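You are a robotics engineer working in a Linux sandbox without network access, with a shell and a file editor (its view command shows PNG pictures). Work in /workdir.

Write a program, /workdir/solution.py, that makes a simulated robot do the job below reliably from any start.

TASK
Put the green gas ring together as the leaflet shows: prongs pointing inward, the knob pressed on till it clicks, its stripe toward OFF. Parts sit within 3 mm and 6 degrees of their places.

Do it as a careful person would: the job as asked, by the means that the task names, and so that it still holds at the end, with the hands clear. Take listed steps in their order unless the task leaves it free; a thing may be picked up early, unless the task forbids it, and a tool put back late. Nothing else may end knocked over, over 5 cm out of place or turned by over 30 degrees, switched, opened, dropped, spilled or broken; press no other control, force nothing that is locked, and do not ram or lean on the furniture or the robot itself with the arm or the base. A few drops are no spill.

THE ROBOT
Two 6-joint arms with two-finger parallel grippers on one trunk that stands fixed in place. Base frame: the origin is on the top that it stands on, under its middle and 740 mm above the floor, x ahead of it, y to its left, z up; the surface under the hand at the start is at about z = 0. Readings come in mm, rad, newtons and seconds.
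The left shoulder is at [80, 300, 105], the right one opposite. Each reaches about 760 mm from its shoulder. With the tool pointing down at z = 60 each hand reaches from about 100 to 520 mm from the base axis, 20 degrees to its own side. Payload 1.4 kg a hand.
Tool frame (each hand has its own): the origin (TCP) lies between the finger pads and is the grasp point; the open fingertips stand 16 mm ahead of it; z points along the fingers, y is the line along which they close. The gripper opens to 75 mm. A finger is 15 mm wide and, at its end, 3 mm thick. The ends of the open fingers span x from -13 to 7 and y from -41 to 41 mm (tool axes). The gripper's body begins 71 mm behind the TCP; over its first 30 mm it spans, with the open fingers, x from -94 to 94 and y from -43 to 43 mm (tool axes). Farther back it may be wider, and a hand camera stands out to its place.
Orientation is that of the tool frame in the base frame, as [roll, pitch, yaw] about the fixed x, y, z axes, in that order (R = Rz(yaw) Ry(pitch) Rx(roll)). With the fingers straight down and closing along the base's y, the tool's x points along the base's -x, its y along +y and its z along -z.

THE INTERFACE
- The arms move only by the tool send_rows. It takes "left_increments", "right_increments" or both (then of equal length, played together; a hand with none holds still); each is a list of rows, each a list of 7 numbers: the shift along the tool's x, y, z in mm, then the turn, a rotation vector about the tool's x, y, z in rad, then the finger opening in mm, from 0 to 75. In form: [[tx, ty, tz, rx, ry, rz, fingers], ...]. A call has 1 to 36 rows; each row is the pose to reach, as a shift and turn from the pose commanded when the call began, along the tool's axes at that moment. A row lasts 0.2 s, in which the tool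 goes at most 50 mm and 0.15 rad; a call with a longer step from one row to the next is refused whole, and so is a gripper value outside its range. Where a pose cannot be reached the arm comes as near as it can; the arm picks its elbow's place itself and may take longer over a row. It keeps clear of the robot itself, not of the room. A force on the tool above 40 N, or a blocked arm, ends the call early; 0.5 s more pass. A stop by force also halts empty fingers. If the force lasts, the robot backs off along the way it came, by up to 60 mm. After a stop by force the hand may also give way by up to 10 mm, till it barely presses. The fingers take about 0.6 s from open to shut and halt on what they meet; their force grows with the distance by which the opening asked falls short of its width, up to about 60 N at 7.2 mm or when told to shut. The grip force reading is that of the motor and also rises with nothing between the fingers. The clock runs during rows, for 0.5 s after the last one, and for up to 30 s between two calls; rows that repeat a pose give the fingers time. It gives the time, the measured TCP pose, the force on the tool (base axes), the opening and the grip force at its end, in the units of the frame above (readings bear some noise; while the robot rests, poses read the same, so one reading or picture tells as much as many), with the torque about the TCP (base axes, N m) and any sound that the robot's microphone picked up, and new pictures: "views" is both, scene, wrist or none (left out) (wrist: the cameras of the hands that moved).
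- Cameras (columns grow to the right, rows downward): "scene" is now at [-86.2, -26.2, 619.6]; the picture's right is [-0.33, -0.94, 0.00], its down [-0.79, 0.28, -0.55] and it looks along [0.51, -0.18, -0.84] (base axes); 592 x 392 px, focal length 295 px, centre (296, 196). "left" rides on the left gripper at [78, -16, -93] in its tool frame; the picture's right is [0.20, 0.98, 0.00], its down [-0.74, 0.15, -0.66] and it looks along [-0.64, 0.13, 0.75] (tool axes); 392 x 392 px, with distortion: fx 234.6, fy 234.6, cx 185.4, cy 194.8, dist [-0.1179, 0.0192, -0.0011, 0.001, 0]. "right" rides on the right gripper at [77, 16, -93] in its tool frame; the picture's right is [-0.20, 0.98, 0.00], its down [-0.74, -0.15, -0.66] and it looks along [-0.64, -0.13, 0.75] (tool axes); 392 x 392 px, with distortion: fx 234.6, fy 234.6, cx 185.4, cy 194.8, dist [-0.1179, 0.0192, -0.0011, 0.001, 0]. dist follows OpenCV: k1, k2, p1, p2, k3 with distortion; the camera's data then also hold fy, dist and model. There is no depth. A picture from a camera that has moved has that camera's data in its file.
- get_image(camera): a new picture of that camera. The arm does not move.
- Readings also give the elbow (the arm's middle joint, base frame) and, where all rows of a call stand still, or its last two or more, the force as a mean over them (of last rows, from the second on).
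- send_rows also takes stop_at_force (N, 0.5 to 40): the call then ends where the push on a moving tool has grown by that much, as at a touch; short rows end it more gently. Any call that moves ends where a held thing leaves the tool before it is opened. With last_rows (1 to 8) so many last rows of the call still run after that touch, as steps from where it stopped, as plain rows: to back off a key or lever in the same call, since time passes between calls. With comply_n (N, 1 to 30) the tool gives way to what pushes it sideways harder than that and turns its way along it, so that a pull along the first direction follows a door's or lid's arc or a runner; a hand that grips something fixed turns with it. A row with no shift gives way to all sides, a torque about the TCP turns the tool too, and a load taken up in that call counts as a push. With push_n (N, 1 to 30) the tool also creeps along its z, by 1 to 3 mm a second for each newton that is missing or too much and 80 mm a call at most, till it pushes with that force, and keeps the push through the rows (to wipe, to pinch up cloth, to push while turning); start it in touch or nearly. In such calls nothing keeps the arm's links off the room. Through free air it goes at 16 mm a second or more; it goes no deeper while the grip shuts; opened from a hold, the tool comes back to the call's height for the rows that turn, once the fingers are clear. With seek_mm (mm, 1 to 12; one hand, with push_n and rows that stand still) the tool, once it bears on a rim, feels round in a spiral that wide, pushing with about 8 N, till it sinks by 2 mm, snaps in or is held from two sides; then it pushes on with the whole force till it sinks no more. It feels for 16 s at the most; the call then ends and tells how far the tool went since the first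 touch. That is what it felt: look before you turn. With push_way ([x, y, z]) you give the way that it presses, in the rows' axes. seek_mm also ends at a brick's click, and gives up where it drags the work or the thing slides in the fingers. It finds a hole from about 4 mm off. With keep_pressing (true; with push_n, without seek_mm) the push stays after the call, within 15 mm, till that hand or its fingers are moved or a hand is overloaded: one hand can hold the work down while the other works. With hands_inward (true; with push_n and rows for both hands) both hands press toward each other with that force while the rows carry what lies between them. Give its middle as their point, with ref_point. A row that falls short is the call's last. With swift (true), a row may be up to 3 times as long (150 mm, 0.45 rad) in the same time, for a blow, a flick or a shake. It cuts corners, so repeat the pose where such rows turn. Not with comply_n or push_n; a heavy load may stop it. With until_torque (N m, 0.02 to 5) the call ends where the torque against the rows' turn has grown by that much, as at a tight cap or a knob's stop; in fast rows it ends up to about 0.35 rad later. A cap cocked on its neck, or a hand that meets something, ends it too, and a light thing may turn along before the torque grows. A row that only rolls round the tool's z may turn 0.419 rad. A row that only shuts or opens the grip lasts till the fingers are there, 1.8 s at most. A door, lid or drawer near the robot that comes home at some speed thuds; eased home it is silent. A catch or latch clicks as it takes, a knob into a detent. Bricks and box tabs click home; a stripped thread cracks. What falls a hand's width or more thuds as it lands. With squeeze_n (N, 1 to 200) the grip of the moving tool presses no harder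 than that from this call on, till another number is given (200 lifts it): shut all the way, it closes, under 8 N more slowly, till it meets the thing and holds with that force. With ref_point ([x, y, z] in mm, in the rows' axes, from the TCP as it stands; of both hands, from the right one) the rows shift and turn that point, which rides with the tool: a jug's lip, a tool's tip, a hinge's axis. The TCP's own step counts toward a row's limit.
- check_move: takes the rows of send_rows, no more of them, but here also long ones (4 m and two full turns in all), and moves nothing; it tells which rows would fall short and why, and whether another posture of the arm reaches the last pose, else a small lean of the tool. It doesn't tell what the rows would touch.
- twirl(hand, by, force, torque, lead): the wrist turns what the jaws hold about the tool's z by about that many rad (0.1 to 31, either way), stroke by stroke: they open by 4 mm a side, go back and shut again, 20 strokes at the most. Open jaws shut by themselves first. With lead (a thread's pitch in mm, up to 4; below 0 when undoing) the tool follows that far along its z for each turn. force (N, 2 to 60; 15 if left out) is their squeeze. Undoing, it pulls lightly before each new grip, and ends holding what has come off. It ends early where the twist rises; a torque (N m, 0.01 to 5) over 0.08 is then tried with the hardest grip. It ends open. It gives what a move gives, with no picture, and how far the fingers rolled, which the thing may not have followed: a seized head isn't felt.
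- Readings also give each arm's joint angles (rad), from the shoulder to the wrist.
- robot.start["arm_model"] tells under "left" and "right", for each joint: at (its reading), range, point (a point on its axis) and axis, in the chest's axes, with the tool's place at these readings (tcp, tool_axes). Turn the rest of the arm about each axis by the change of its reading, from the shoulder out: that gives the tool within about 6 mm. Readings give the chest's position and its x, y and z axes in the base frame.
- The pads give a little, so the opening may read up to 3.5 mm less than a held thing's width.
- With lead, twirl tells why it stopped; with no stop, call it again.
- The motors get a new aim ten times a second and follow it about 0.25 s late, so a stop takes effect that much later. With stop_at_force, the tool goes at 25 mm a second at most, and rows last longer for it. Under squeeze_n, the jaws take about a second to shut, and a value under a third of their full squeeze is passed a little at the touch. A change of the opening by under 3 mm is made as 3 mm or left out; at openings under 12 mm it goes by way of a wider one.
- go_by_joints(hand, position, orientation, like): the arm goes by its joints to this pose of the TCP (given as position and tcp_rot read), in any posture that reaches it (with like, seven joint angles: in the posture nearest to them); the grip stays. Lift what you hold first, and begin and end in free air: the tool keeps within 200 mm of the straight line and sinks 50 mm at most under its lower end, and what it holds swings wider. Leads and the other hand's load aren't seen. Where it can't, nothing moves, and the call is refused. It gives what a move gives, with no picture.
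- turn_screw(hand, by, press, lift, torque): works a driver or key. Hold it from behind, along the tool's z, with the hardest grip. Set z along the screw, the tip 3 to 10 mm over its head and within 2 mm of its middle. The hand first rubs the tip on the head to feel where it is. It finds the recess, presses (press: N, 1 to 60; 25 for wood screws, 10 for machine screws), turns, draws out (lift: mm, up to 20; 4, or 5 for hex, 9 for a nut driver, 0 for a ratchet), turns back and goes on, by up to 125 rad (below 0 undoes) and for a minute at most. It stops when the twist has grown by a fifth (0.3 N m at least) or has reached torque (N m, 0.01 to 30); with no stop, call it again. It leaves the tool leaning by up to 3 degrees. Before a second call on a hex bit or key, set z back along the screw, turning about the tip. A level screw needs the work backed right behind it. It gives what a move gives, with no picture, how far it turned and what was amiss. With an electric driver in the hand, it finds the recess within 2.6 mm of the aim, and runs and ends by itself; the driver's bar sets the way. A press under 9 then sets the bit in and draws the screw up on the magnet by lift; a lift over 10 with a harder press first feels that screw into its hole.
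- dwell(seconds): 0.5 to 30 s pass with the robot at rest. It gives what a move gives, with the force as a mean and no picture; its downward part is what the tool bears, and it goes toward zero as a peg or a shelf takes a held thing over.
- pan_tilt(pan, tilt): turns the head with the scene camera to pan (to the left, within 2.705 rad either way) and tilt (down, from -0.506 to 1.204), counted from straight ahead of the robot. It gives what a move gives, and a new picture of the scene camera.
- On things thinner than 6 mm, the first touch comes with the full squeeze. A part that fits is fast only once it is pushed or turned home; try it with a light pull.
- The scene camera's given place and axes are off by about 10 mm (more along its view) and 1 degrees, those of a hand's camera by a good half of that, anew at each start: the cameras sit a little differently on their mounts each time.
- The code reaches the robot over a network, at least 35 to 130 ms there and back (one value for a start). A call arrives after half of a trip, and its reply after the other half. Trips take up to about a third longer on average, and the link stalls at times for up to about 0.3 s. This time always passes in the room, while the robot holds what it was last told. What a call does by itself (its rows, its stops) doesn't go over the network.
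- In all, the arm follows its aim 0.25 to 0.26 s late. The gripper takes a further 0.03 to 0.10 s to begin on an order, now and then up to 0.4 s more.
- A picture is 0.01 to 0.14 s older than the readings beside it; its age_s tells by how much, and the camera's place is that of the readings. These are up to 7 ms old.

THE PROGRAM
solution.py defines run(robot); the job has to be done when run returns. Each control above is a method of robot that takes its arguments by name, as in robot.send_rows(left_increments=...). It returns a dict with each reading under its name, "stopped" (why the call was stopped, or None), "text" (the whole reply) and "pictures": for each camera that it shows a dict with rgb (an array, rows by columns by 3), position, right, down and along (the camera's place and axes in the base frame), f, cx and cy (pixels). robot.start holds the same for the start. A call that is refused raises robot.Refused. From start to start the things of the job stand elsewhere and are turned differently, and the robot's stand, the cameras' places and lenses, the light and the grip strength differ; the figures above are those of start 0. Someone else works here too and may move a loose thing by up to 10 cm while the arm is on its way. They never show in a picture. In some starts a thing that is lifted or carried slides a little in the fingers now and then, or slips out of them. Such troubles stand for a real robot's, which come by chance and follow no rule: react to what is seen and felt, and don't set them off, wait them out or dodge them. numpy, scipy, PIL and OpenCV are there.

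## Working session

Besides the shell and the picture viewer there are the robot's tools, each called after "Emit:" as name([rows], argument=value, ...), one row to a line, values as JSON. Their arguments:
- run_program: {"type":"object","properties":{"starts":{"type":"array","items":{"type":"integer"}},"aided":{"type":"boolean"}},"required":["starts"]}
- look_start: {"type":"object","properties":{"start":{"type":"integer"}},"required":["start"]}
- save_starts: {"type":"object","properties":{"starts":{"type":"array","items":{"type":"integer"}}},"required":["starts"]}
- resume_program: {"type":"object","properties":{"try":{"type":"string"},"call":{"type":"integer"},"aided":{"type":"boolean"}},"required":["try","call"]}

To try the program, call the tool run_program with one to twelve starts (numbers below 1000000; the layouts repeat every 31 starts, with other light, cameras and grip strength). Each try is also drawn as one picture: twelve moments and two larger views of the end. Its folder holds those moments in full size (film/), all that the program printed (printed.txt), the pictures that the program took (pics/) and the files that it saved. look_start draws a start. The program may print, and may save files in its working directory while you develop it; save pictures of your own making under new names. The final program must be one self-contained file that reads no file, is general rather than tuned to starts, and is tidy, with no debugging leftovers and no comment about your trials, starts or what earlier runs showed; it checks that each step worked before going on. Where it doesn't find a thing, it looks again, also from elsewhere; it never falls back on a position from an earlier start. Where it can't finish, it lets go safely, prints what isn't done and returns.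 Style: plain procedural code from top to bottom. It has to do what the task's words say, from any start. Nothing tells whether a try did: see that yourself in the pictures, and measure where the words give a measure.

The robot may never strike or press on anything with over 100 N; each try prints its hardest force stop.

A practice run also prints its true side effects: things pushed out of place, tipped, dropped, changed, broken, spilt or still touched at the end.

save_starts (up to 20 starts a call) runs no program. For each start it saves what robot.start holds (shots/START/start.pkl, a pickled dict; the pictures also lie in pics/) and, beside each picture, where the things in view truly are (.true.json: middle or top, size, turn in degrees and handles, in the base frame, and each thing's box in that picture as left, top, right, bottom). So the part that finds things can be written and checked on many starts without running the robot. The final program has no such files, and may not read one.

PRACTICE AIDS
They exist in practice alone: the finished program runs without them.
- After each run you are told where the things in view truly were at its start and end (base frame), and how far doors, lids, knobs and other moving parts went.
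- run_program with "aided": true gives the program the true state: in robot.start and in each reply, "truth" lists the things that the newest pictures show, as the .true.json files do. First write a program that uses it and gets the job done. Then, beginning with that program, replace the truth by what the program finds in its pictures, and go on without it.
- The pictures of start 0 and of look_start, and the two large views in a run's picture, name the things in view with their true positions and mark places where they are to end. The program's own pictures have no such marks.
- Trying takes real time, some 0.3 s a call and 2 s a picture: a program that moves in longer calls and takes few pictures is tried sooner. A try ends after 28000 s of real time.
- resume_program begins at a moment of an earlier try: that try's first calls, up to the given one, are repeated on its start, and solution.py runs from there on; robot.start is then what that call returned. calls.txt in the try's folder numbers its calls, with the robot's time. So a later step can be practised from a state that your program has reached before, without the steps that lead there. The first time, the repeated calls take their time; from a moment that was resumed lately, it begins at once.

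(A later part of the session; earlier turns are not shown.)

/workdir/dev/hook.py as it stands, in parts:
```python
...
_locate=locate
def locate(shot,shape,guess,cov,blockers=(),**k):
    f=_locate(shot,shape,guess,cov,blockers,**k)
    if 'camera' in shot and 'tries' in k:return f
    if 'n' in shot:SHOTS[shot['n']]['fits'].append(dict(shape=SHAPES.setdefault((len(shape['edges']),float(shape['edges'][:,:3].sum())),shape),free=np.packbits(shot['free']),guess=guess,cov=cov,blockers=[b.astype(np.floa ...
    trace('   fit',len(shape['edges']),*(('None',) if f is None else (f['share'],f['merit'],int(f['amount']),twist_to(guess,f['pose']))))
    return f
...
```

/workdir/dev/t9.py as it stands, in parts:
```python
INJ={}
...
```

```bash
cd /workdir; sed -i 's/^def locate(shot,shape,guess,cov,blockers=(),\*\*k):/def locate(shot,shape,guess,cov,blockers=(),*a,**k):\n    if a:k["tries"]=a[0]/' dev/hook.py; for s in 186 187 191 192 193 195 196 197 199 200 204 206; do echo "== $s"; grep  "LEG prong\|LEG ring\|SETBACK\|INJECT\|rock\|after prong" runs/032_start$s/trace.txt | python3 -c "
import sys,re
out=''
for l in sys.stdin:
    w=l.split()
    if w[2]=='LEG':out+='\n'+' '.join(w[:2]+w[3:])[:60]+':'
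    elif w[2]=='after':out+=' a%.0f'%float(re.findall(r'\[(.*?)\]',l)[-1].split()[2])
    elif w[2]=='rock':out+=' r%.0f'%float(re.findall(r'\[(.*?)\]',l)[-1].split()[2])
    elif w[2]=='INJECT':out+=' INJ'+w[-1]
    else:out+=' !'+' '.join(w[3:])[-14:]
print(out.strip())"; done
```

```text
== 186
!into its place
523 #77 ring right 1.38 8 54 stove [0. 0.]:
626 #95 prong 0 right 2.64 0 7 stove [ 62. -62.]: !nd the prong 0
651 #99 prong 3 right 3.08 0 7 stove [ 62. -62.]: a1
712 #107 prong 3 right 1.53 16 7 stove [62. 62.]: INJ10 r11 r9 a10 r12 r10 a12 a14 a14 a13 a15 !into its place r12 r10 a11 r13 r11 a12 r12 r10 a11 r13 r12 a14 a15 a14 !into its place
== 187
280 #39 ring left 1.52 16 54 stove [0. 0.]: !ht of the ring
306 #42 ring left 1.79 0 54 stove [0. 0.]:
444 #64 prong 2 left 2.37 0 7 stove [ 62. -62.]: a1
511 #72 prong 2 left 1.88 23 7 stove [62. 62.]: a-1
582 #81 prong 3 left 1.74 0 7 stove [ 62. -62.]: a1
649 #89 prong 1 left 2.28 0 7 stove [-62. 62.]: INJ12 a14 r13 r12 a14 r13 r10 a12 r12 r10 a12 r13 r11 a13 r12 r9 a12 !into its place r10 r5 a5 ! not sit right
1035 #123 prong 0 left 2.82 8 7 stove [-62. 62.]: a2
1100 #131 prong 1 left 1.33 16 7 stove [-62. -62.]: a-1
== 191
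290 #40 ring left -2.62 15 8.30 stove [0. 0.]:
397 #59 prong 3 left 2.29 0 7 stove [ 62. -62.]: r10 r9 a10 a7 ! not sit right
525 #73 prong 3 left 1.48 8 7 stove [ 62. -62.]: a0
592 #82 prong 3 left 1.39 8 7 stove [62. 62.]: a-1
656 #91 prong 2 left 2.28 0 7 stove [ 62. -62.]: a0
721 #99 prong 1 left 2.29 8 7 stove [-62. -62.]: INJ12 r10 r11 a11 r11 r10 a11 r11 r11 a11 r12 r12 a13 r12 r11 a12 !into its place a4 a5 a3 a3 a4 a3 !into its place
== 192
326 #45 ring left -2.00 -15 8.30 stove [0. 0.]: !e measured one
372 #50 ring left -1.74 -15 8.30 stove [0. 0.]:
514 #69 prong 0 right 2.90 -10 7 stove [ 62. -62.]: a0
582 #77 prong 0 right 1.90 23 7 stove [62. 62.]: a1
649 #86 prong 3 right 3.17 -10 7 stove [-62. 62.]: a1
731 #95 prong 2 right 3.20 0 7 stove [-62. -62.]: a-0
817 #104 prong 1 right 2.45 -10 7 stove [ 62. -62.]: a1
== 193
!ht of the head
402 #46 ring right 6.03 34 54 stove [0. 0.]: !carry the ring
510 #54 ring right 2.25 29 54 stove [0. 0.]:
642 #73 prong 0 right 2.18 0 7 stove [ 62. -62.]: INJ12 r12 r11 a13 r12 r11 a13 r12 r10 a12 r12 r12 a13 r11 r10 a11 a15 !into its place r14 r7 a7
994 #102 prong 0 right 2.70 8 7 stove [ 62. -62.]: !nd the prong 0
1029 #107 prong 3 right 3.16 8 7 stove [ 62. -62.]: a0
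1101 #116 prong 3 right 1.65 8 7 stove [62. 62.]: a0
1175 #126 prong 0 right 2.63 -10 7 stove [-62. 62.]: !nd the prong 0
1203 #130 prong 2 right 3.15 0 7 stove [-62. 62.]: !ry the prong 2 !into its place
== 195
279 #39 ring left 2.10 29 54 stove [0. 0.]:
406 #58 prong 2 left 2.22 8 7 stove [-62. 62.]: a2
466 #66 prong 2 left 1.76 8 7 stove [62. 62.]: a-1
523 #74 prong 3 left 2.54 -10 7 stove [ 62. -62.]: a1
581 #82 prong 1 left 2.22 8 7 stove [-62. 62.]: INJ10 r13 r9 a11 r12 r6 a6 ! not sit right
720 #97 prong 1 left 2.14 -10 7 stove [-62. 62.]: a1
775 #105 prong 0 left 1.56 8 7 stove [-62. -62.]: a2
== 196
352 #48 ring left 1.69 0 54 stove [0. 0.]:
475 #66 prong 0 left 3.29 0 7 stove [-62. 62.]: a2
552 #75 prong 1 right 2.11 16 7 stove [-62. -62.]: a1
633 #84 prong 1 left 1.73 8 7 stove [62. 62.]: a0
714 #93 prong 3 right 2.14 16 7 stove [-62. -62.]: INJ12 r13 r13 a14 r13 r9 a11 r13 r9 a11 r14 r14 a15 r13 r9 a11 r13 r14 a15 !into its place r12 r5 a5 r13 r9 a11 r13 r5 a5 ! not sit right
1159 #129 prong 2 right 2.49 16 7 stove [-62. -62.]: a2
1227 #137 prong 2 left 1.71 16 7 stove [ 62. -62.]: a-1
1290 #145 prong 3 right 1.54 16 7 stove [-62. -62.]: a1
== 197
!t of the stove
369 #51 ring left 1.48 16 54 stove [0. 0.]:
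527 #71 prong 0 left 2.28 8 7 stove [-62. -62.]: a1
588 #80 prong 1 left 2.27 0 7 stove [-62. 62.]: a2
657 #88 prong 3 left 2.25 0 7 stove [ 62. -62.]: a-2
736 #97 prong 2 left 1.69 8 7 stove [62. 62.]: INJ12 r11 r8 a10 r12 r10 a12 r12 r11 a12 r13 r11 a13 r12 r11 a13 r13 r11 a12 !into its place a16 r11 r8 a10 r11 r8 a10 r11 r9 a11 r11 r8 a10 a13 !into its place
== 199
318 #43 ring left 1.91 0 54 stove [0. 0.]:
442 #62 prong 1 right 2.15 23 7 stove [-62. -62.]: a1
516 #71 prong 1 left 1.87 16 7 stove [ 62. -62.]: a-1
576 #79 prong 0 left 2.26 0 7 stove [62. 62.]: !ry the prong 0
== 200
287 #41 ring left 1.82 23 54 stove [0. 0.]:
444 #62 prong 0 left 2.32 8 7 stove [-62. 62.]: a2
517 #71 prong 0 left 2.13 8 7 stove [62. 62.]: a0
578 #80 prong 1 left 2.32 8 7 stove [-62. 62.]: a2
638 #88 prong 1 left 2.11 8 7 stove [ 62. -62.]: a0
705 #97 prong 2 left 2.36 8 7 stove [-62. 62.]: a2
769 #105 prong 3 left 1.51 16 7 stove [-62. -62.]: INJ10 a0 ! not sit right
844 #116 prong 3 left 2.33 29 7 stove [-62. -62.]: a1
== 204
337 #43 ring left 1.34 8 54 stove [0. 0.]:
437 #62 prong 2 left 2.45 8 7 stove [-62. 62.]: a1
506 #70 prong 2 left 2.02 0 7 stove [ 62. -62.]: a0
572 #78 prong 3 left 1.83 8 7 stove [-62. 62.]: INJ12 a14 r14 r11 a13 a13 a14 r13 r10 a12 r13 r9 a12 !into its place a6 !ht of the rack
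847 #104 prong 3 left 2.38 8 7 stove [-62. 62.]: a16 a14 !into its place
== 206
390 #46 ring left 8.77 -15 8.30 stove [0. 0.]:
511 #65 prong 0 left 3.07 0 7 stove [62. 62.]: a1
578 #73 prong 0 left 1.55 16 7 stove [ 62. -62.]: a-1
638 #81 prong 1 left 3.29 0 7 stove [62. 62.]: a1
698 #89 prong 2 left 2.77 8 7 stove [-62. 62.]: a1
770 #98 prong 3 right 1.75 16 7 stove [-62. -62.]: INJ8 !ry the prong 3 a6
836 #109 prong 3 right 2.22 23 7 stove [-62. -62.]: a19 a18 !into its place
```

```bash
cd /workdir; cat dev/tr.sh; dev/tr.sh 032_start199 79 90 all | cut -c1-260 | head -50
```

```text
#!/bin/bash
# tr.sh RUN from to [all]
awk -v a=$2 -v b=$3 '{n=substr($2,2)+0} n>=a&&n<=b' /workdir/runs/$1/trace.txt | { if [ -z "$4" ]; then grep -v "settle\|   fit"; else cat; fi; } | sed -E 's/(left|right) joints allow a turn about the tool.s z of: \[[^]]*\] \|?//; s/the commanded pose is now the measured one//g; s/the (left|right) tool went since the first touch/went/g' | grep -v "STOP stopped in row 3" | cut -c1-${W:-170}
576 #79    fit 2841 0.70 0.69 509 [-1.19 -3.07  4.32 -0.87  0.44 -0.01]
576 #79    fit 2841 0.29 0.28 479 [-2.2  -4.16  0.82  0.59  1.19 -0.76]
576 #79    fit 2841 0.33 0.32 475 [-2.33 -4.01  2.24  0.7   0.92 -0.71]
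576 #79    fit 2841 0.68 0.65 175 [-1.25 -3.    3.91 -0.59  0.24  0.01]
576 #79 LEG prong 0 left 2.26 0 7 stove [62. 62.]
580 #79      settle [-1.7   1.99 -5.85] [-0.04 -0.08 -0.04 -0.08 -0.09  0.04] 0.10
584 #79      settle [-0.67  0.7   0.88] [-0.01 -0.19  0.04 -0.05 -0.04  0.16] 0.10
588 #79      settle [ 0.44 -0.48  2.31] [-0.01 -0.21 -0.17  0.06 -0.02  0.13] 0.10
592 #79      settle [0.72 0.32 0.76] [-0.02 -0.21 -0.24  0.09  0.08  0.2 ] 0.10
592 #80    fit 2841 0.70 0.69 551 [ 0.4  -1.05  4.78 -0.58  0.56  0.08]
592 #80    fit 2841 0.31 0.30 612 [-0.01 -1.39  3.55  0.03  0.7  -0.12]
592 #80    fit 2841 0.35 0.34 433 [ 0.4  -0.97  4.77 -0.04  0.31  0.21]
592 #80    fit 2841 0.66 0.62 188 [ 0.39 -1.06  4.51 -0.51  0.33  0.11]
597 #80      settle [-1.21 -0.01 -2.35] [ 0.   -0.25  0.07 -0.06 -0.02  0.09] 0.09
601 #80      settle [ 0.89 -0.87  0.  ] [-0.01 -0.1  -0.18  0.   -0.01  0.03] 0.09
605 #80      settle [-1.1  -0.21 -0.17] [ 0.04 -0.14 -0.1   0.01 -0.04  0.  ] 0.09
609 #80      settle [-0.37  1.9  -2.76] [ 0.01 -0.1   0.14  0.01 -0.    0.03] 0.09
609 #81    fit 2841 0.71 0.70 563 [-0.61 -1.71  4.15 -0.58  0.46  0.04]
609 #81    fit 2841 0.30 0.30 592 [-1.02 -1.96  2.93  0.1   0.72 -0.21]
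609 #81    fit 2841 0.36 0.36 464 [-1.15 -1.95  3.13  0.71  0.52 -0.26]
609 #81    fit 2841 0.67 0.64 190 [-0.63 -1.67  3.94 -0.49  0.3   0.02]
614 #81      settle [ 0.86 -0.21 -0.01] [-0.04 -0.03  0.02  0.03 -0.03 -0.01] 0.09
618 #81      settle [ 0.54  0.39 -1.67] [-0.08  0.01  0.15 -0.08 -0.04  0.01] 0.09
622 #81      settle [ 0.09 -0.52  0.83] [-0.04  0.11 -0.11  0.07  0.03  0.05] 0.09
622 #82    fit 2841 0.70 0.69 555 [-0.66 -1.59  3.68 -0.57  0.49  0.09]
622 #82    fit 2841 0.30 0.30 608 [-1.13 -1.72  2.43  0.5   0.39  0.06]
622 #82    fit 2841 0.37 0.37 447 [-0.75 -1.37  3.56  0.22  0.41  0.04]
622 #82    fit 2841 0.66 0.63 190 [-0.65 -1.52  3.52 -0.48  0.32  0.07]
625 #83    fit 2841 0.60 0.60 532 [-0.91 -2.06  3.91 -0.69  0.48  0.  ]
625 #83    fit 2841 0.27 0.27 641 [-0.83 -2.02  3.5  -0.91  0.41  0.25]
625 #83    fit 2841 0.29 0.28 332 [-1.06 -2.04  4.47 -0.86  0.58  0.03]
625 #83    fit 2841 0.59 0.56 206 [-0.91 -1.87  3.85 -0.55  0.38 -0.09]
625 #83 grip prong 0 [ 1.04  0.86 -1.03 -0.76  0.22  0.04]
631 #84    true [15.7  5.2 30.9] [  0.6  -5.4 -20. ] 2 -163.00 5.30
631 #84    fit 2490 0.75 0.75 392 [-0.96 -0.22  2.99 -0.34  0.37  0.16]
631 #84    fit 2490 0.41 0.41 447 [-1.1  -0.2   2.56 -0.04  0.11  0.35]
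631 #84    fit 2490 0.54 0.53 289 [-0.98 -0.36  2.92 -0.18  0.3   0.16]
631 #84    fit 2490 0.71 0.69 156 [-1.02 -0.24  2.73 -0.25  0.24  0.09]
631 #84    prong 17.59 -1.36 2.09 True
631 #84 SETBACK no way to carry the prong 0
642 #85    true [10.8  5.9 40.6] [  8.    0.4 -11.8] 5 -47.00 5.40
647 #85      settle [ 1.37  0.21 -2.17] [-0.11  0.19  0.06 -0.21  0.12 -0.15] 0.45
650 #85 press [-0.5, 0.1, 5.5]
666 #88   outlined 1183 [2.33 2.29 2.21 2.19 2.13]
666 #88 real 833 cpu 124
```

```bash
cd /workdir; dev/tr.sh 032_start186 95 99 all | cut -c1-200 | head -40;  dev/tr.sh 032_start193 126 138 all | cut -c1-230 | head -90
```

```text
626 #95    fit 3192 0.72 0.72 584 [-2.05 -0.66 -0.22 -0.56 -0.11  1.21]
626 #95    fit 3192 0.52 0.51 598 [-2.97 -0.74 -0.54 -0.66 -0.02  1.1 ]
626 #95    fit 3192 0.57 0.57 545 [-1.   -1.31 -0.45 -0.77 -0.04  0.98]
626 #95    fit 3192 0.72 0.71 195 [-2.19 -0.28  0.13 -0.24  0.03  1.46]
626 #95 LEG prong 0 right 2.64 0 7 stove [ 62. -62.]
631 #95      settle [-1.23 -0.08 -2.25] [-0.03 -0.26 -0.23  0.18 -0.03 -0.01] 0.26
635 #95      settle [-0.24 -0.18 -0.6 ] [-0.04 -0.26 -0.16  0.12 -0.    0.  ] 0.26
635 #96    fit 3192 0.69 0.69 671 [ 0.31 -1.2   0.16 -0.68 -0.14 -0.27]
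635 #96    fit 3192 0.50 0.50 679 [ 0.45 -1.22 -0.28 -0.72 -0.13 -0.34]
635 #96    fit 3192 0.67 0.66 534 [ 0.37 -1.75  0.21 -0.84 -0.11 -0.42]
635 #96    fit 3192 0.69 0.69 219 [ 0.16 -0.72  0.61 -0.35 -0.05  0.05]
640 #97    fit 3192 0.68 0.68 660 [ 0.53 -1.22 -0.32 -0.59 -0.01 -0.3 ]
640 #97    fit 3192 0.51 0.51 706 [ 0.74 -1.33 -0.76 -0.68  0.02 -0.31]
640 #97    fit 3192 0.74 0.73 436 [ 0.6  -1.55 -0.21 -0.6  -0.06 -0.44]
640 #97    fit 3192 0.67 0.66 148 [ 0.42 -0.71  0.25 -0.25  0.02 -0.1 ]
640 #97 grip prong 0 [  0.03 -40.2    0.16   0.44   0.85   0.09]
640 #97 SETBACK the fingers do not come round the prong 0
647 #98    fit 3192 0.54 0.54 645 [-1.55 -3.09 -0.24 -0.16  0.02  0.12]
647 #98    fit 3192 0.73 0.73 618 [-1.62 -3.06 -0.49 -0.19  0.12  0.12]
647 #98    fit 3192 0.38 0.38 617 [-1.51 -3.07 -0.03 -0.12 -0.05  0.08]
647 #98    fit 3192 0.71 0.71 202 [-1.62 -3.08 -0.4  -0.14  0.04  0.1 ]
651 #99    fit 3192 0.70 0.70 647 [ 1.3   0.77 -0.74 -0.24 -0.11  0.21]
651 #99    fit 3192 0.56 0.56 577 [ 1.05  0.69 -0.87 -0.27 -0.03  0.29]
651 #99    fit 3192 0.54 0.54 601 [ 1.4   0.83 -0.54 -0.19 -0.02  0.15]
651 #99    fit 3192 0.70 0.70 214 [ 1.21  0.8  -0.63 -0.15  0.    0.27]
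651 #99 LEG prong 3 right 3.08 0 7 stove [ 62. -62.]
656 #99      settle [ 0.1  -0.25 -0.52] [-0.02 -0.17 -0.21  0.14  0.03 -0.09] 0.26
1175 #126    fit 2841 0.66 0.65 489 [ 0.57  0.75 -1.63 -0.47  0.3  -0.62]
1175 #126    fit 2841 0.40 0.40 505 [ 0.89  0.9  -1.63 -0.43  0.41 -0.73]
1175 #126    fit 2841 0.48 0.48 455 [ 0.49  0.17 -1.8  -0.68  0.25 -0.69]
1175 #126    fit 2841 0.67 0.67 183 [ 0.53  1.18 -1.04 -0.1   0.16 -0.15]
1175 #126 LEG prong 0 right 2.63 -10 7 stove [-62.  62.]
1180 #126      settle [-0.37 -0.41 -1.47] [-0.07 -0.25 -0.17 -0.06 -0.06 -0.  ] 0.15
1184 #126      settle [-0.55  0.08 -0.97] [-0.08 -0.2  -0.09 -0.09 -0.08  0.06] 0.15
1184 #127    fit 2841 0.61 0.61 530 [-1.24 -0.49 -1.26 -0.36  0.49 -0.23]
1184 #127    fit 2841 0.36 0.35 546 [-1.23 -0.09 -0.79 -0.27  0.59 -0.3 ]
1184 #127    fit 2841 0.47 0.47 495 [-1.24 -1.09 -1.61 -0.51  0.49 -0.44]
1184 #127    fit 2841 0.64 0.63 193 [-1.17 -0.12 -0.99 -0.14  0.17 -0.01]
1190 #128    fit 2841 0.54 0.54 592 [-0.36 -0.72 -1.58 -0.18  0.63 -0.18]
1190 #128    fit 2841 0.30 0.30 580 [-0.31 -0.41 -1.34 -0.12  0.6  -0.23]
1190 #128    fit 2841 0.64 0.63 397 [-0.33 -1.23 -1.78 -0.29  0.61 -0.39]
1190 #128    fit 2841 0.58 0.58 141 [-0.3  -0.38 -1.25 -0.1   0.25  0.03]
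1190 #128 grip prong 0 [  1.82 -39.6    0.54   0.23   1.27   0.14]
1190 #128 SETBACK the fingers do not come round the prong 0
1198 #129    fit 2841 0.46 0.46 558 [-2.66 -3.21 -1.91 -0.57  0.38 -0.09]
1198 #129    fit 2841 0.56 0.55 552 [-2.63 -3.12 -2.26 -0.49  0.47 -0.12]
1198 #129    fit 2841 0.29 0.28 531 [-2.79 -3.43 -1.6  -0.79  0.26 -0.3 ]
1198 #129    fit 2841 0.62 0.62 206 [-2.78 -3.06 -1.54 -0.2   0.19 -0.03]
1203 #130    fit 2841 0.54 0.54 565 [ 1.48  0.8  -1.99 -0.56  0.33  0.14]
1203 #130    fit 2841 0.33 0.33 547 [ 1.28  1.06 -2.02 -0.26  0.23  0.24]
1203 #130    fit 2841 0.48 0.48 523 [ 1.65  0.73 -1.71 -0.63  0.28  0.12]
1203 #130    fit 2841 0.58 0.57 211 [ 1.27  1.04 -1.05 -0.16  0.13  0.31]
1203 #130 LEG prong 2 right 3.15 0 7 stove [-62.  62.]
1208 #130      settle [ 0.32 -0.19  0.03] [-0.11 -0.15 -0.15 -0.05 -0.12  0.02] 0.33
1208 #131    fit 2841 0.50 0.50 636 [-0.05 -0.65 -2.08 -0.57  0.27 -0.26]
1208 #131    fit 2841 0.31 0.31 610 [ 0.06 -0.24 -2.01 -0.13 -0.11 -0.13]
1208 #131    fit 2841 0.48 0.47 576 [-0.22 -0.78 -1.67 -0.69  0.27 -0.3 ]
1208 #131    fit 2841 0.54 0.54 239 [-0.32 -0.35 -1.1  -0.13  0.13 -0.12]
1208 #131    fit 2841 0.55 0.55 239 [ 0.06 -0.03 -0.25 -0.06  0.03 -0.02]
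1213 #132    fit 2841 0.47 0.47 697 [-0.07 -0.86 -2.1  -0.6   0.82 -0.18]
1213 #132    fit 2841 0.36 0.35 504 [-0.03 -0.65 -2.67 -0.49  1.04 -0.01]
1213 #132    fit 2841 0.46 0.46 601 [-0.1  -0.91 -1.74 -0.64  0.68 -0.21]
1213 #132    fit 2841 0.50 0.49 264 [-0.11 -0.56 -1.29 -0.18  0.14  0.01]
1213 #132    fit 2841 0.51 0.50 264 [ 0.05 -0.02 -0.17 -0.05  0.04 -0.04]
1213 #132 grip prong 2 [ 0.61  0.21 -0.15  0.04  1.26  0.08]
1219 #133    true [-27.5   8.3  10.8] [9.2 8.3 1.3] 2 -179.00 5.30
1219 #133    fit 2490 0.47 0.47 494 [-1.26 -0.49 -0.87 -0.29  0.29 -0.07]
1219 #133    fit 2490 0.22 0.20 434 [ 2.31 -0.48  2.95 -0.65  0.51 -5.48]
1219 #133    fit 2490 0.55 0.55 331 [-1.26 -0.55 -0.76 -0.36  0.27 -0.03]
1219 #133    fit 2490 0.49 0.49 184 [-1.4  -0.37 -0.18 -0.04  0.05 -0.  ]
1219 #133    fit 2490 0.49 0.49 184 [ 0.01 -0.02 -0.03 -0.02  0.01 -0.01]
1219 #133    prong -1.65 0.39 -0.12 True
1219 #133 SETBACK no way to carry the prong 2
1228 #134    true [-27.7   9.1  10.8] [ 9.1  9.1 -0.1] 1 -180.00 5.30
1228 #134    fit 2490 0.40 0.40 431 [-0.23 -2.06 -1.19 -0.3   0.2  -0.16]
1228 #134    fit 2490 0.52 0.51 422 [-0.11 -2.   -1.54 -0.33  0.37 -0.23]
1228 #134    fit 2490 0.21 0.20 329 [ 0.02 -1.88 -2.26  0.59 -0.35  0.07]
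1228 #134    fit 2490 0.63 0.63 185 [-0.2  -2.01 -1.1  -0.1   0.12 -0.21]
1228 #134    prong -1.87 0.36 -0.14 True
1228 #134 align prong 2 [ -0.72 -38.73  72.59  -0.11   0.51   0.05]
1233 #134      settle [-0.41  0.44  1.09] [ 0.01 -0.22 -0.19  0.06 -0.01 -0.03] 0.42
1233 #135    true [-26.9   8.2  10.8] [ 8.4  8.1 -0.3] 1 180.00 5.30
1233 #135    fit 2490 0.48 0.47 510 [ 0.94  1.35 -1.13 -0.39  0.4   0.14]
1233 #135    fit 2490 0.23 0.23 407 [ 0.74  1.23 -0.66  0.09  0.11  0.25]
1233 #135    fit 2490 0.54 0.53 357 [ 1.13  1.29 -0.98 -0.47  0.33  0.17]
1233 #135    fit 2490 0.47 0.47 194 [ 0.94  1.55 -0.25 -0.01  0.03  0.23]
1233 #135    fit 2490 0.47 0.47 194 [ 0.02 -0.   -0.05 -0.01  0.01  0.  ]
1233 #135    prong -1.93 0.36 -0.16 True
1233 #135 align prong 2 [-0.73 37.62 29.67  0.11  0.04 -0.57]
1238 #135      settle [ 0.03 -0.34  0.26] [-0.01 -0.11 -0.33  0.18  0.01  0.03] 0.41
1238 #136    true [-27.4   9.1  10.5] [ 8.7  9.1 -0.1] 1 -179.00 5.30
1238 #136    fit 2490 0.39 0.39 506 [-0.82 -1.89 -1.54 -0.67  0.52  0.02]
1238 #136    fit 2490 0.55 0.55 427 [-0.86 -1.78 -1.68 -0.38  0.32 -0.08]
1238 #136    fit 2490 0.17 0.17 344 [-1.24 -1.85 -0.74 -0.26  0.19 -0.19]
1238 #136    fit 2490 0.63 0.62 198 [-0.98 -1.83 -1.21 -0.13  0.11 -0.06]
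1238 #136    prong -1.97 0.29 -0.13 True
1238 #136 align prong 2 [  0.86 -37.88  32.12   0.12  -0.23   0.22]
1244 #136      settle [0.7  0.01 1.01] [-0.04 -0.15 -0.42  0.22 -0.06 -0.03] 0.42
1244 #137    true [-26.7   8.1  10.6] [ 8.2  8.2 -0.2] 0 -180.00 5.30
1244 #137    fit 2490 0.47 0.47 507 [ 0.86  1.09 -1.66 -0.44  0.22 -0.05]
1244 #137    fit 2490 0.22 0.22 414 [ 0.66  0.84 -1.05 -0.04  0.18  0.03]
1244 #137    fit 2490 0.55 0.55 345 [ 0.9   1.04 -1.41 -0.49  0.19  0.01]
1244 #137    fit 2490 0.48 0.48 191 [ 0.61  1.36 -0.58 -0.    0.07  0.07]
1244 #137    fit 2490 0.48 0.48 191 [ 0.03 -0.   -0.11 -0.02  0.02 -0.  ]
1244 #137    prong -2.02 0.31 -0.15 True
1244 #137 align prong 2 [-1.5  38.27 29.96 -0.23  0.2  -0.13]
1249 #137      settle [-0.61 -0.08 -0.39] [-0.06 -0.15 -0.37  0.21 -0.05  0.02] 0.41
1249 #138    true [-27.7   9.3  10.7] [ 9.1  9.4 -0.3] 1 -179.00 5.30
1249 #138    fit 2490 0.40 0.40 508 [-0.95 -1.38 -1.21 -0.62  0.45  0.01]
1249 #138    fit 2490 0.57 0.57 423 [-0.97 -1.33 -1.45 -0.47  0.35 -0.1 ]
1249 #138    fit 2490 0.17 0.17 345 [-1.23 -1.28 -0.56 -0.39  0.03 -0.16]
1249 #138    fit 2490 0.64 0.64 198 [-1.09 -1.3  -0.92 -0.1   0.09 -0.06]
1249 #138    prong -2.02 0.28 -0.14 True
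1249 #138 align prong 2 [  1.57 -38.65  32.14   0.09  -0.1    0.21]
1254 #138      settle [-0.57  0.09  0.35] [-0.07 -0.29 -0.25  0.17 -0.06  0.01] 0.42
```

```bash
cd /workdir; W=130 dev/tr.sh 032_start191 59 73; W=130 dev/tr.sh 032_start186 107 118
```

```text
397 #59 LEG prong 3 left 2.29 0 7 stove [ 62. -62.]
411 #61 grip prong 3 [-1.19  0.16 -0.03  0.56  0.89  0.03]
417 #62    true [-28.    1.8  41.6] [  7.8   0.7 -29.4] 21 172.00 5.10
417 #62    prong -0.42 -0.05 0.05 False
424 #63    true [-19.8  -0.7  42.7] [  0.4   0.8 -30.9] 20 -50.00 5.10
424 #63    prong 21.58 -3.32 2.85 False
424 #63 align prong 3 [-3.75 -5.43 47.66 -0.14  2.31 -0.87]
432 #63 press [0.8, -0.3, 2.0]
433 #63 FELT 22.78 21.58
434 #64    true [-19.5  -0.9  41.5] [ 0.5  0.6 -6.5] 18 -48.00 5.10
434 #64    prong -0.04 -2.31 1.48 True
434 #64 align prong 3 [-5.61  5.2  19.47  0.37 -1.47 -0.4 ]
439 #65    true [-19.1  -0.   42.4] [-0.7  0.8 -6.9] 19 -48.00 5.10
439 #65    prong -0.57 -6.28 4.36 True
439 #65 align prong 3 [-2.94  0.9  30.36  0.28  2.75  0.36]
447 #66    true [-19.5  -0.5  41.6] [-2.2  3.4 -5.4] 16 -48.00 5.10
447 #66    prong 0.09 -5.22 3.78 True
447 #66 align prong 3 [ 1.17 -0.45 18.47 -0.15 -0.63 -0.13]
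452 #66 sink prong 3 [-0.84 -0.48  9.68  0.09  0.   -0.14]
457 #66 sink prong 3 [-0.36 -0.3   8.86 -0.99  0.59  0.2 ]
461 #66 rock 8 [ 1.08 -0.76  9.7  -0.74  0.23  0.16]
467 #66 rock -6 [-2.56 -1.66  9.31 -1.25  1.05 -0.4 ]
469 #66 after prong 3 [-2.56 -1.17 10.05  0.1   0.57  0.29]
483 #66 press [3.1, 1.6, 4.8]
483 #66 FELT -0.52 0.09
485 #67    true [-21.7  -1.3  40.2] [-0.6  2.6 -5.5] 12 -47.00 5.10
485 #67    prong 0.02 -1.19 -0.11 True
485 #67 align prong 3 [-2.12  3.86 19.81  0.15 -3.95  0.04]
489 #68    true [-22.1  -0.4  40.6] [-2.1  3.  -6.1] 16 -47.00 5.10
489 #68    prong 0.14 -2.16 0.70 True
489 #68 align prong 3 [-0.62  1.5  19.98  0.01  0.76  0.17]
494 #69    true [-22.3  -0.1  40.9] [-2.9  3.4 -5.9] 15 -47.00 5.10
494 #69    prong 0.35 -2.28 0.79 True
494 #69 align prong 3 [ 0.64 -0.5  19.69  0.04 -0.05  0.34]
499 #69 sink prong 3 [ 0.5  -0.19  9.99 -0.07 -0.03  0.05]
503 #69 sink prong 3 [ 0.88  0.12  6.89 -1.09  0.24 -0.32]
503 #69 after prong 3 [ 0.88  0.12  6.89 -1.09  0.24 -0.32]
512 #70 placed prong 3 0.75 152 [-1.15  0.32  8.58 -0.4  13.93  0.59]
516 #71 placed prong 3 0.65 148 [-0.83 -0.82  7.51 -0.65 14.01  0.45]
519 #72 placed prong 3 0.72 168 [-0.32 -1.07  6.92 -0.4  12.97  1.4 ]
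519 #72 SETBACK the prong 3 does not sit right
525 #73 LEG prong 3 left 1.48 8 7 stove [ 62. -62.]
712 #107 LEG prong 3 right 1.53 16 7 stove [62. 62.]
722 #109 grip prong 3 [-0.35 -0.87 -1.22 -0.06 -0.21  0.33]
728 #110    true [18.7  0.2  7.3] [-1.8  2.5 -0.1] 0 -51.00 5.30
728 #110    prong -0.18 -0.05 0.08 True
728 #110 INJECT pitch 10
733 #111    true [17.   1.4  8.2] [-1.3  0.8 -3.3] 8 38.00 5.30
733 #111    prong 0.17 -0.06 0.12 False
733 #111 align prong 3 [ 6.9   2.46 66.03  0.05 -1.05 -1.23]
738 #112    true [16.6  2.5  8.2] [-1.6  1.9 -3. ] 9 39.00 5.30
738 #112    prong 12.84 1.34 -1.69 False
738 #112 align prong 3 [ 4.33  0.22 17.07  0.35 -2.52  0.13]
745 #112 press [3.3, 1.8, 6.3]
746 #112 FELT 0.08 12.84
747 #113    true [16.3  3.   7.6] [-1.9  2.3 -2.4] 12 39.00 5.30
747 #113    prong 0.44 -0.07 0.25 True
747 #113 align prong 3 [-7.93  4.19 17.46 -0.06  2.3  -0.04]
752 #114    true [17.   2.2  8.2] [-1.7  1.5 -2.8] 9 39.00 5.30
752 #114    prong 0.46 -0.07 0.24 True
752 #114 align prong 3 [-1.52 -0.11 31.56  0.35 -0.16  0.44]
756 #115    true [16.4  3.7  8.8] [-2.   3.1 -3. ] 9 39.00 5.30
756 #115    prong 0.45 -0.10 0.26 True
756 #115 align prong 3 [ 0.64 -0.4  18.47 -0.3  -0.19 -0.32]
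761 #115 sink prong 3 [ 0.31 -0.68 10.    0.1   0.18 -0.09]
766 #115 sink prong 3 [-0.03  0.14  9.53  0.29  1.26 -0.25]
770 #115 rock 8 [-1.98  0.01 10.91  0.25  1.57 -0.08]
776 #115 rock -6 [-1.47 -0.69  8.62  0.09  1.02 -0.03]
778 #115 after prong 3 [-0.93 -1.05 10.24 -0.14  0.43 -0.08]
791 #115 press [2.0, 1.5, 5.3]
792 #115 FELT -1.87 0.45
793 #116    true [16.7  2.8  8. ] [-1.9  2.  -4.9] 10 39.00 5.30
793 #116    prong -1.90 -0.80 0.55 False
793 #116 align prong 3 [-7.29  3.69 21.71  0.23  0.35 -0.03]
798 #117    true [17.2  2.2  8.3] [-2.3  1.  -7.1] 9 39.00 5.30
798 #117    prong -1.38 -0.91 0.54 False
798 #117 align prong 3 [-0.17 -0.61 29.21  0.08 -0.15  0.19]
802 #118    true [16.7  3.5  8. ] [-3.   2.2 -6.1] 9 39.00 5.30
802 #118    prong 0.83 -0.00 0.49 False
802 #118 align prong 3 [ 1.2  -1.26 28.28  0.06 -0.36  0.25]
```

```bash
cd /workdir; wc -l src/*.py; cat src/m_run.py
```

```text
    94 src/a_geo.py
    56 src/b_arm.py
    68 src/c_mesh.py
    94 src/d_shapes.py
   240 src/e_fit.py
   116 src/f_belief.py
    98 src/g_room.py
   245 src/h_move.py
   251 src/j_plan.py
    87 src/k_a_prong.py
   390 src/k_hand.py
   408 src/l_find.py
   174 src/m_run.py
  2321 total
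# ---------------------------------------------------------------------------
# The job
# ---------------------------------------------------------------------------

MOST_SETBACKS, MOST_SECONDS = 14, 2700


def begin(robot):
    now.clear()
    now.update({"robot": robot, "reading": robot.start, "aim": {}, "held": {}, "calibrated": set(), "setbacks": 0,
                "opening": {hand: 75.0 for hand in SIDE}, "sag": {hand: np.zeros(6) for hand in SIDE},
                "lost": {"stove", "leaflet", "rack", *LOOKS}, "last place": {}, "searched": set(), "looks": 0, "surveys": 0,
                "failures": [], "stance": None, "amiss": set(), "snaps": 0, "caution": 1.0})
    begin_belief()
    begin_room()
    things.clear()
    things.update({name: dict(pose=slot, on="rack", seat=slot) for name, slot in zip(PRONGS, SLOTS)})
    for hand in SIDE:
        take_aim(hand)
        with suppress(Setback):
            rest(hand, folded_posture(joints(hand)[0]))


def fetch(name, site, choices):
    """Picks up a part, if it is still where it was; else only learns where it is."""
    for hand in {leg["hand"] for leg in choices[:1]} - now["calibrated"]:
        park(other(hand))
        return calibrate(hand)
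    leg, before = approach(name, site, choices), where(name)
    if leg is None:
        return
    see_thing(snap(leg["hand"]), name, 5)
    if norm((where(name) - before)[:3, 3]) < 15:
        trace("LEG", name, leg["hand"], leg["cost"], round(-np.arcsin(leg['grip']['pose'][2,0])/DEG), leg['grip']['width'] + (leg['grip']['clear'] == 46), site['on'], site['pose'][:2,3].round())
        take(name, leg, site)


def spare_sites(hand):
    """Bare places where the held part can be left, easy ones first."""
    held = now["held"][hand]
    rated = [(found[0][0], site) for site in bare_sites(held["name"], tool(hand)[:3, 3])
             for found in stances(hand, held["name"], site, [dict(held["grip"], pose=inv(held["pose"]))], 0) if found]
    return [site for _, site in sorted(rated, key=lambda r: r[0])]


def deliver(hand):
    """Puts the held part at its site or, where that has failed, back or on the bare table, to be taken anew."""
    held = now["held"][hand]
    held["sites"] = held["sites"] or spare_sites(hand)
    if not held["sites"]:
        raise Hopeless(f"there is no room for the {held['name']}")
    name, site = held["name"], held["sites"][0]
    put(hand, site)
    now["stance"] = None
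    if site is held["target"]:
        now["failures"].clear()
    if site["on"] and name != "knob":
        check_placed(name, None if name in PRONGS else snap(hand))
    elif name in PRONGS:
        lose(name)


def final_check():
    """Looks once more at the parts that lie loose on top."""
    for socket in SOCKETS[:2]:
        across = (where("stove") @ socket)[:3, 1]
        shot = look_at(apply(where("stove"), [0, 0, 90]), 220, across)
        for name in ["cap"] + [name for name in PRONGS if abs(where(name)[:3, 1] @ across) > 0.7]:
            check_placed(name, shot)
    trace("knob", shot and see_placed(shot, "knob", things["knob"]) and "")


def step():
    """Does the next thing that is needed. True when the job is done."""
    unsought = [name for name in ("rack", *LOOKS) if name in now["lost"] - now["searched"]]
    fallen = [name for name in PRONGS if name in now["lost"]]
    name = next((name for name in ORDER if not seated(name)), None)
    if "stove" in now["lost"]:
        find_stove()
    elif "leaflet" in now["lost"]:
        measure_leaflet()
    elif unsought:
        now["searched"].add(unsought[0])
        find(unsought[0])
    elif now["held"]:
        deliver(*now["held"])
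    elif name is None:
        final_check()
        return True
    elif name in PRONGS and "rack" in now["lost"]:
        find("rack")
    elif fallen:
        find_prong(fallen[0])
    elif name in now["lost"]:
        find(name)
    elif astray := [name for name in PRONGS if not things[name]["on"]] + sorted(now["amiss"]):
        fetch(*plan_part(astray[0]))
    else:
        fetch(*(plan_prong() if name in PRONGS else plan_part(name)))
    return False


def lose(name):
    now["lost"].add(name)
    now["searched"].discard(name)
    if name in ORDER and name in things:
        now["last place"][name] = where(name)[:3, 3] * [1, 1, 0]
        if things[name]["on"] or name in PRONGS:
            obstacles[name, "perhaps"] = obstacles[name]
        forget(name)


def recover(setback):
    """Notes what is lost and gets the hands up and clear."""
    if now["stance"]:
        now["failures"].append(now["stance"])
        now["stance"] = None
    if isinstance(setback, Lost):
        lose(setback.name)
    else:
        for held in now["held"].values():
            held["sites"] = [] if hangs_loose(held) else held["sites"][1:]
    for hand in SIDE:
        if hand in now["held"] and not holding(hand):
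            held = now["held"].pop(hand)
            now["last place"][held["name"]] = (tool(hand) @ held["pose"])[:3, 3] * [1, 1, 0]
            lose(held["name"])
        if hand not in now["held"] and now["opening"][hand] == 0:
            set_fingers(hand, min(reading(hand, "gripper_width") + 14, 75))
        if tool(hand)[2, 3] < 150:
            lift(hand)


def work():
    """Goes step by step till the job is done, and tries again after a setback."""
    while now["setbacks"] < MOST_SETBACKS and now["reading"]["time_s"] < MOST_SECONDS:
        try:
            if step():
                return
        except Setback as setback:
            trace("SETBACK", setback)
            now["setbacks"] += 1
            with suppress(Setback):
                recover(setback)
    raise Hopeless("too much went wrong")


def set_aside(hand):
    """Leaves the held part on a bare place of the table or, failing that, on what is under it."""
    for site in spare_sites(hand)[:4]:
        with suppress(Setback):
            if hand in now["held"] and holding(hand):
                put(hand, site)
    with suppress(Setback):
        if hand in now["held"]:
            press(hand, 2)
            press(hand, 2)
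            set_fingers(hand, now["held"].pop(hand)["grip"]["opening"])


def run(robot):
    begin(robot)
    try:
        work()
    except Hopeless as reason:
        print(f"Giving up: {reason}.")
    for hand in SIDE:
        if hand in now["held"]:
            set_aside(hand)
        with suppress(Setback):
            if not park(hand):
                lift(hand)
    todo = [name for name in ORDER if not seated(name)]
    print("Not done: " + ", ".join(todo) if todo else "The gas ring is put together.")
```

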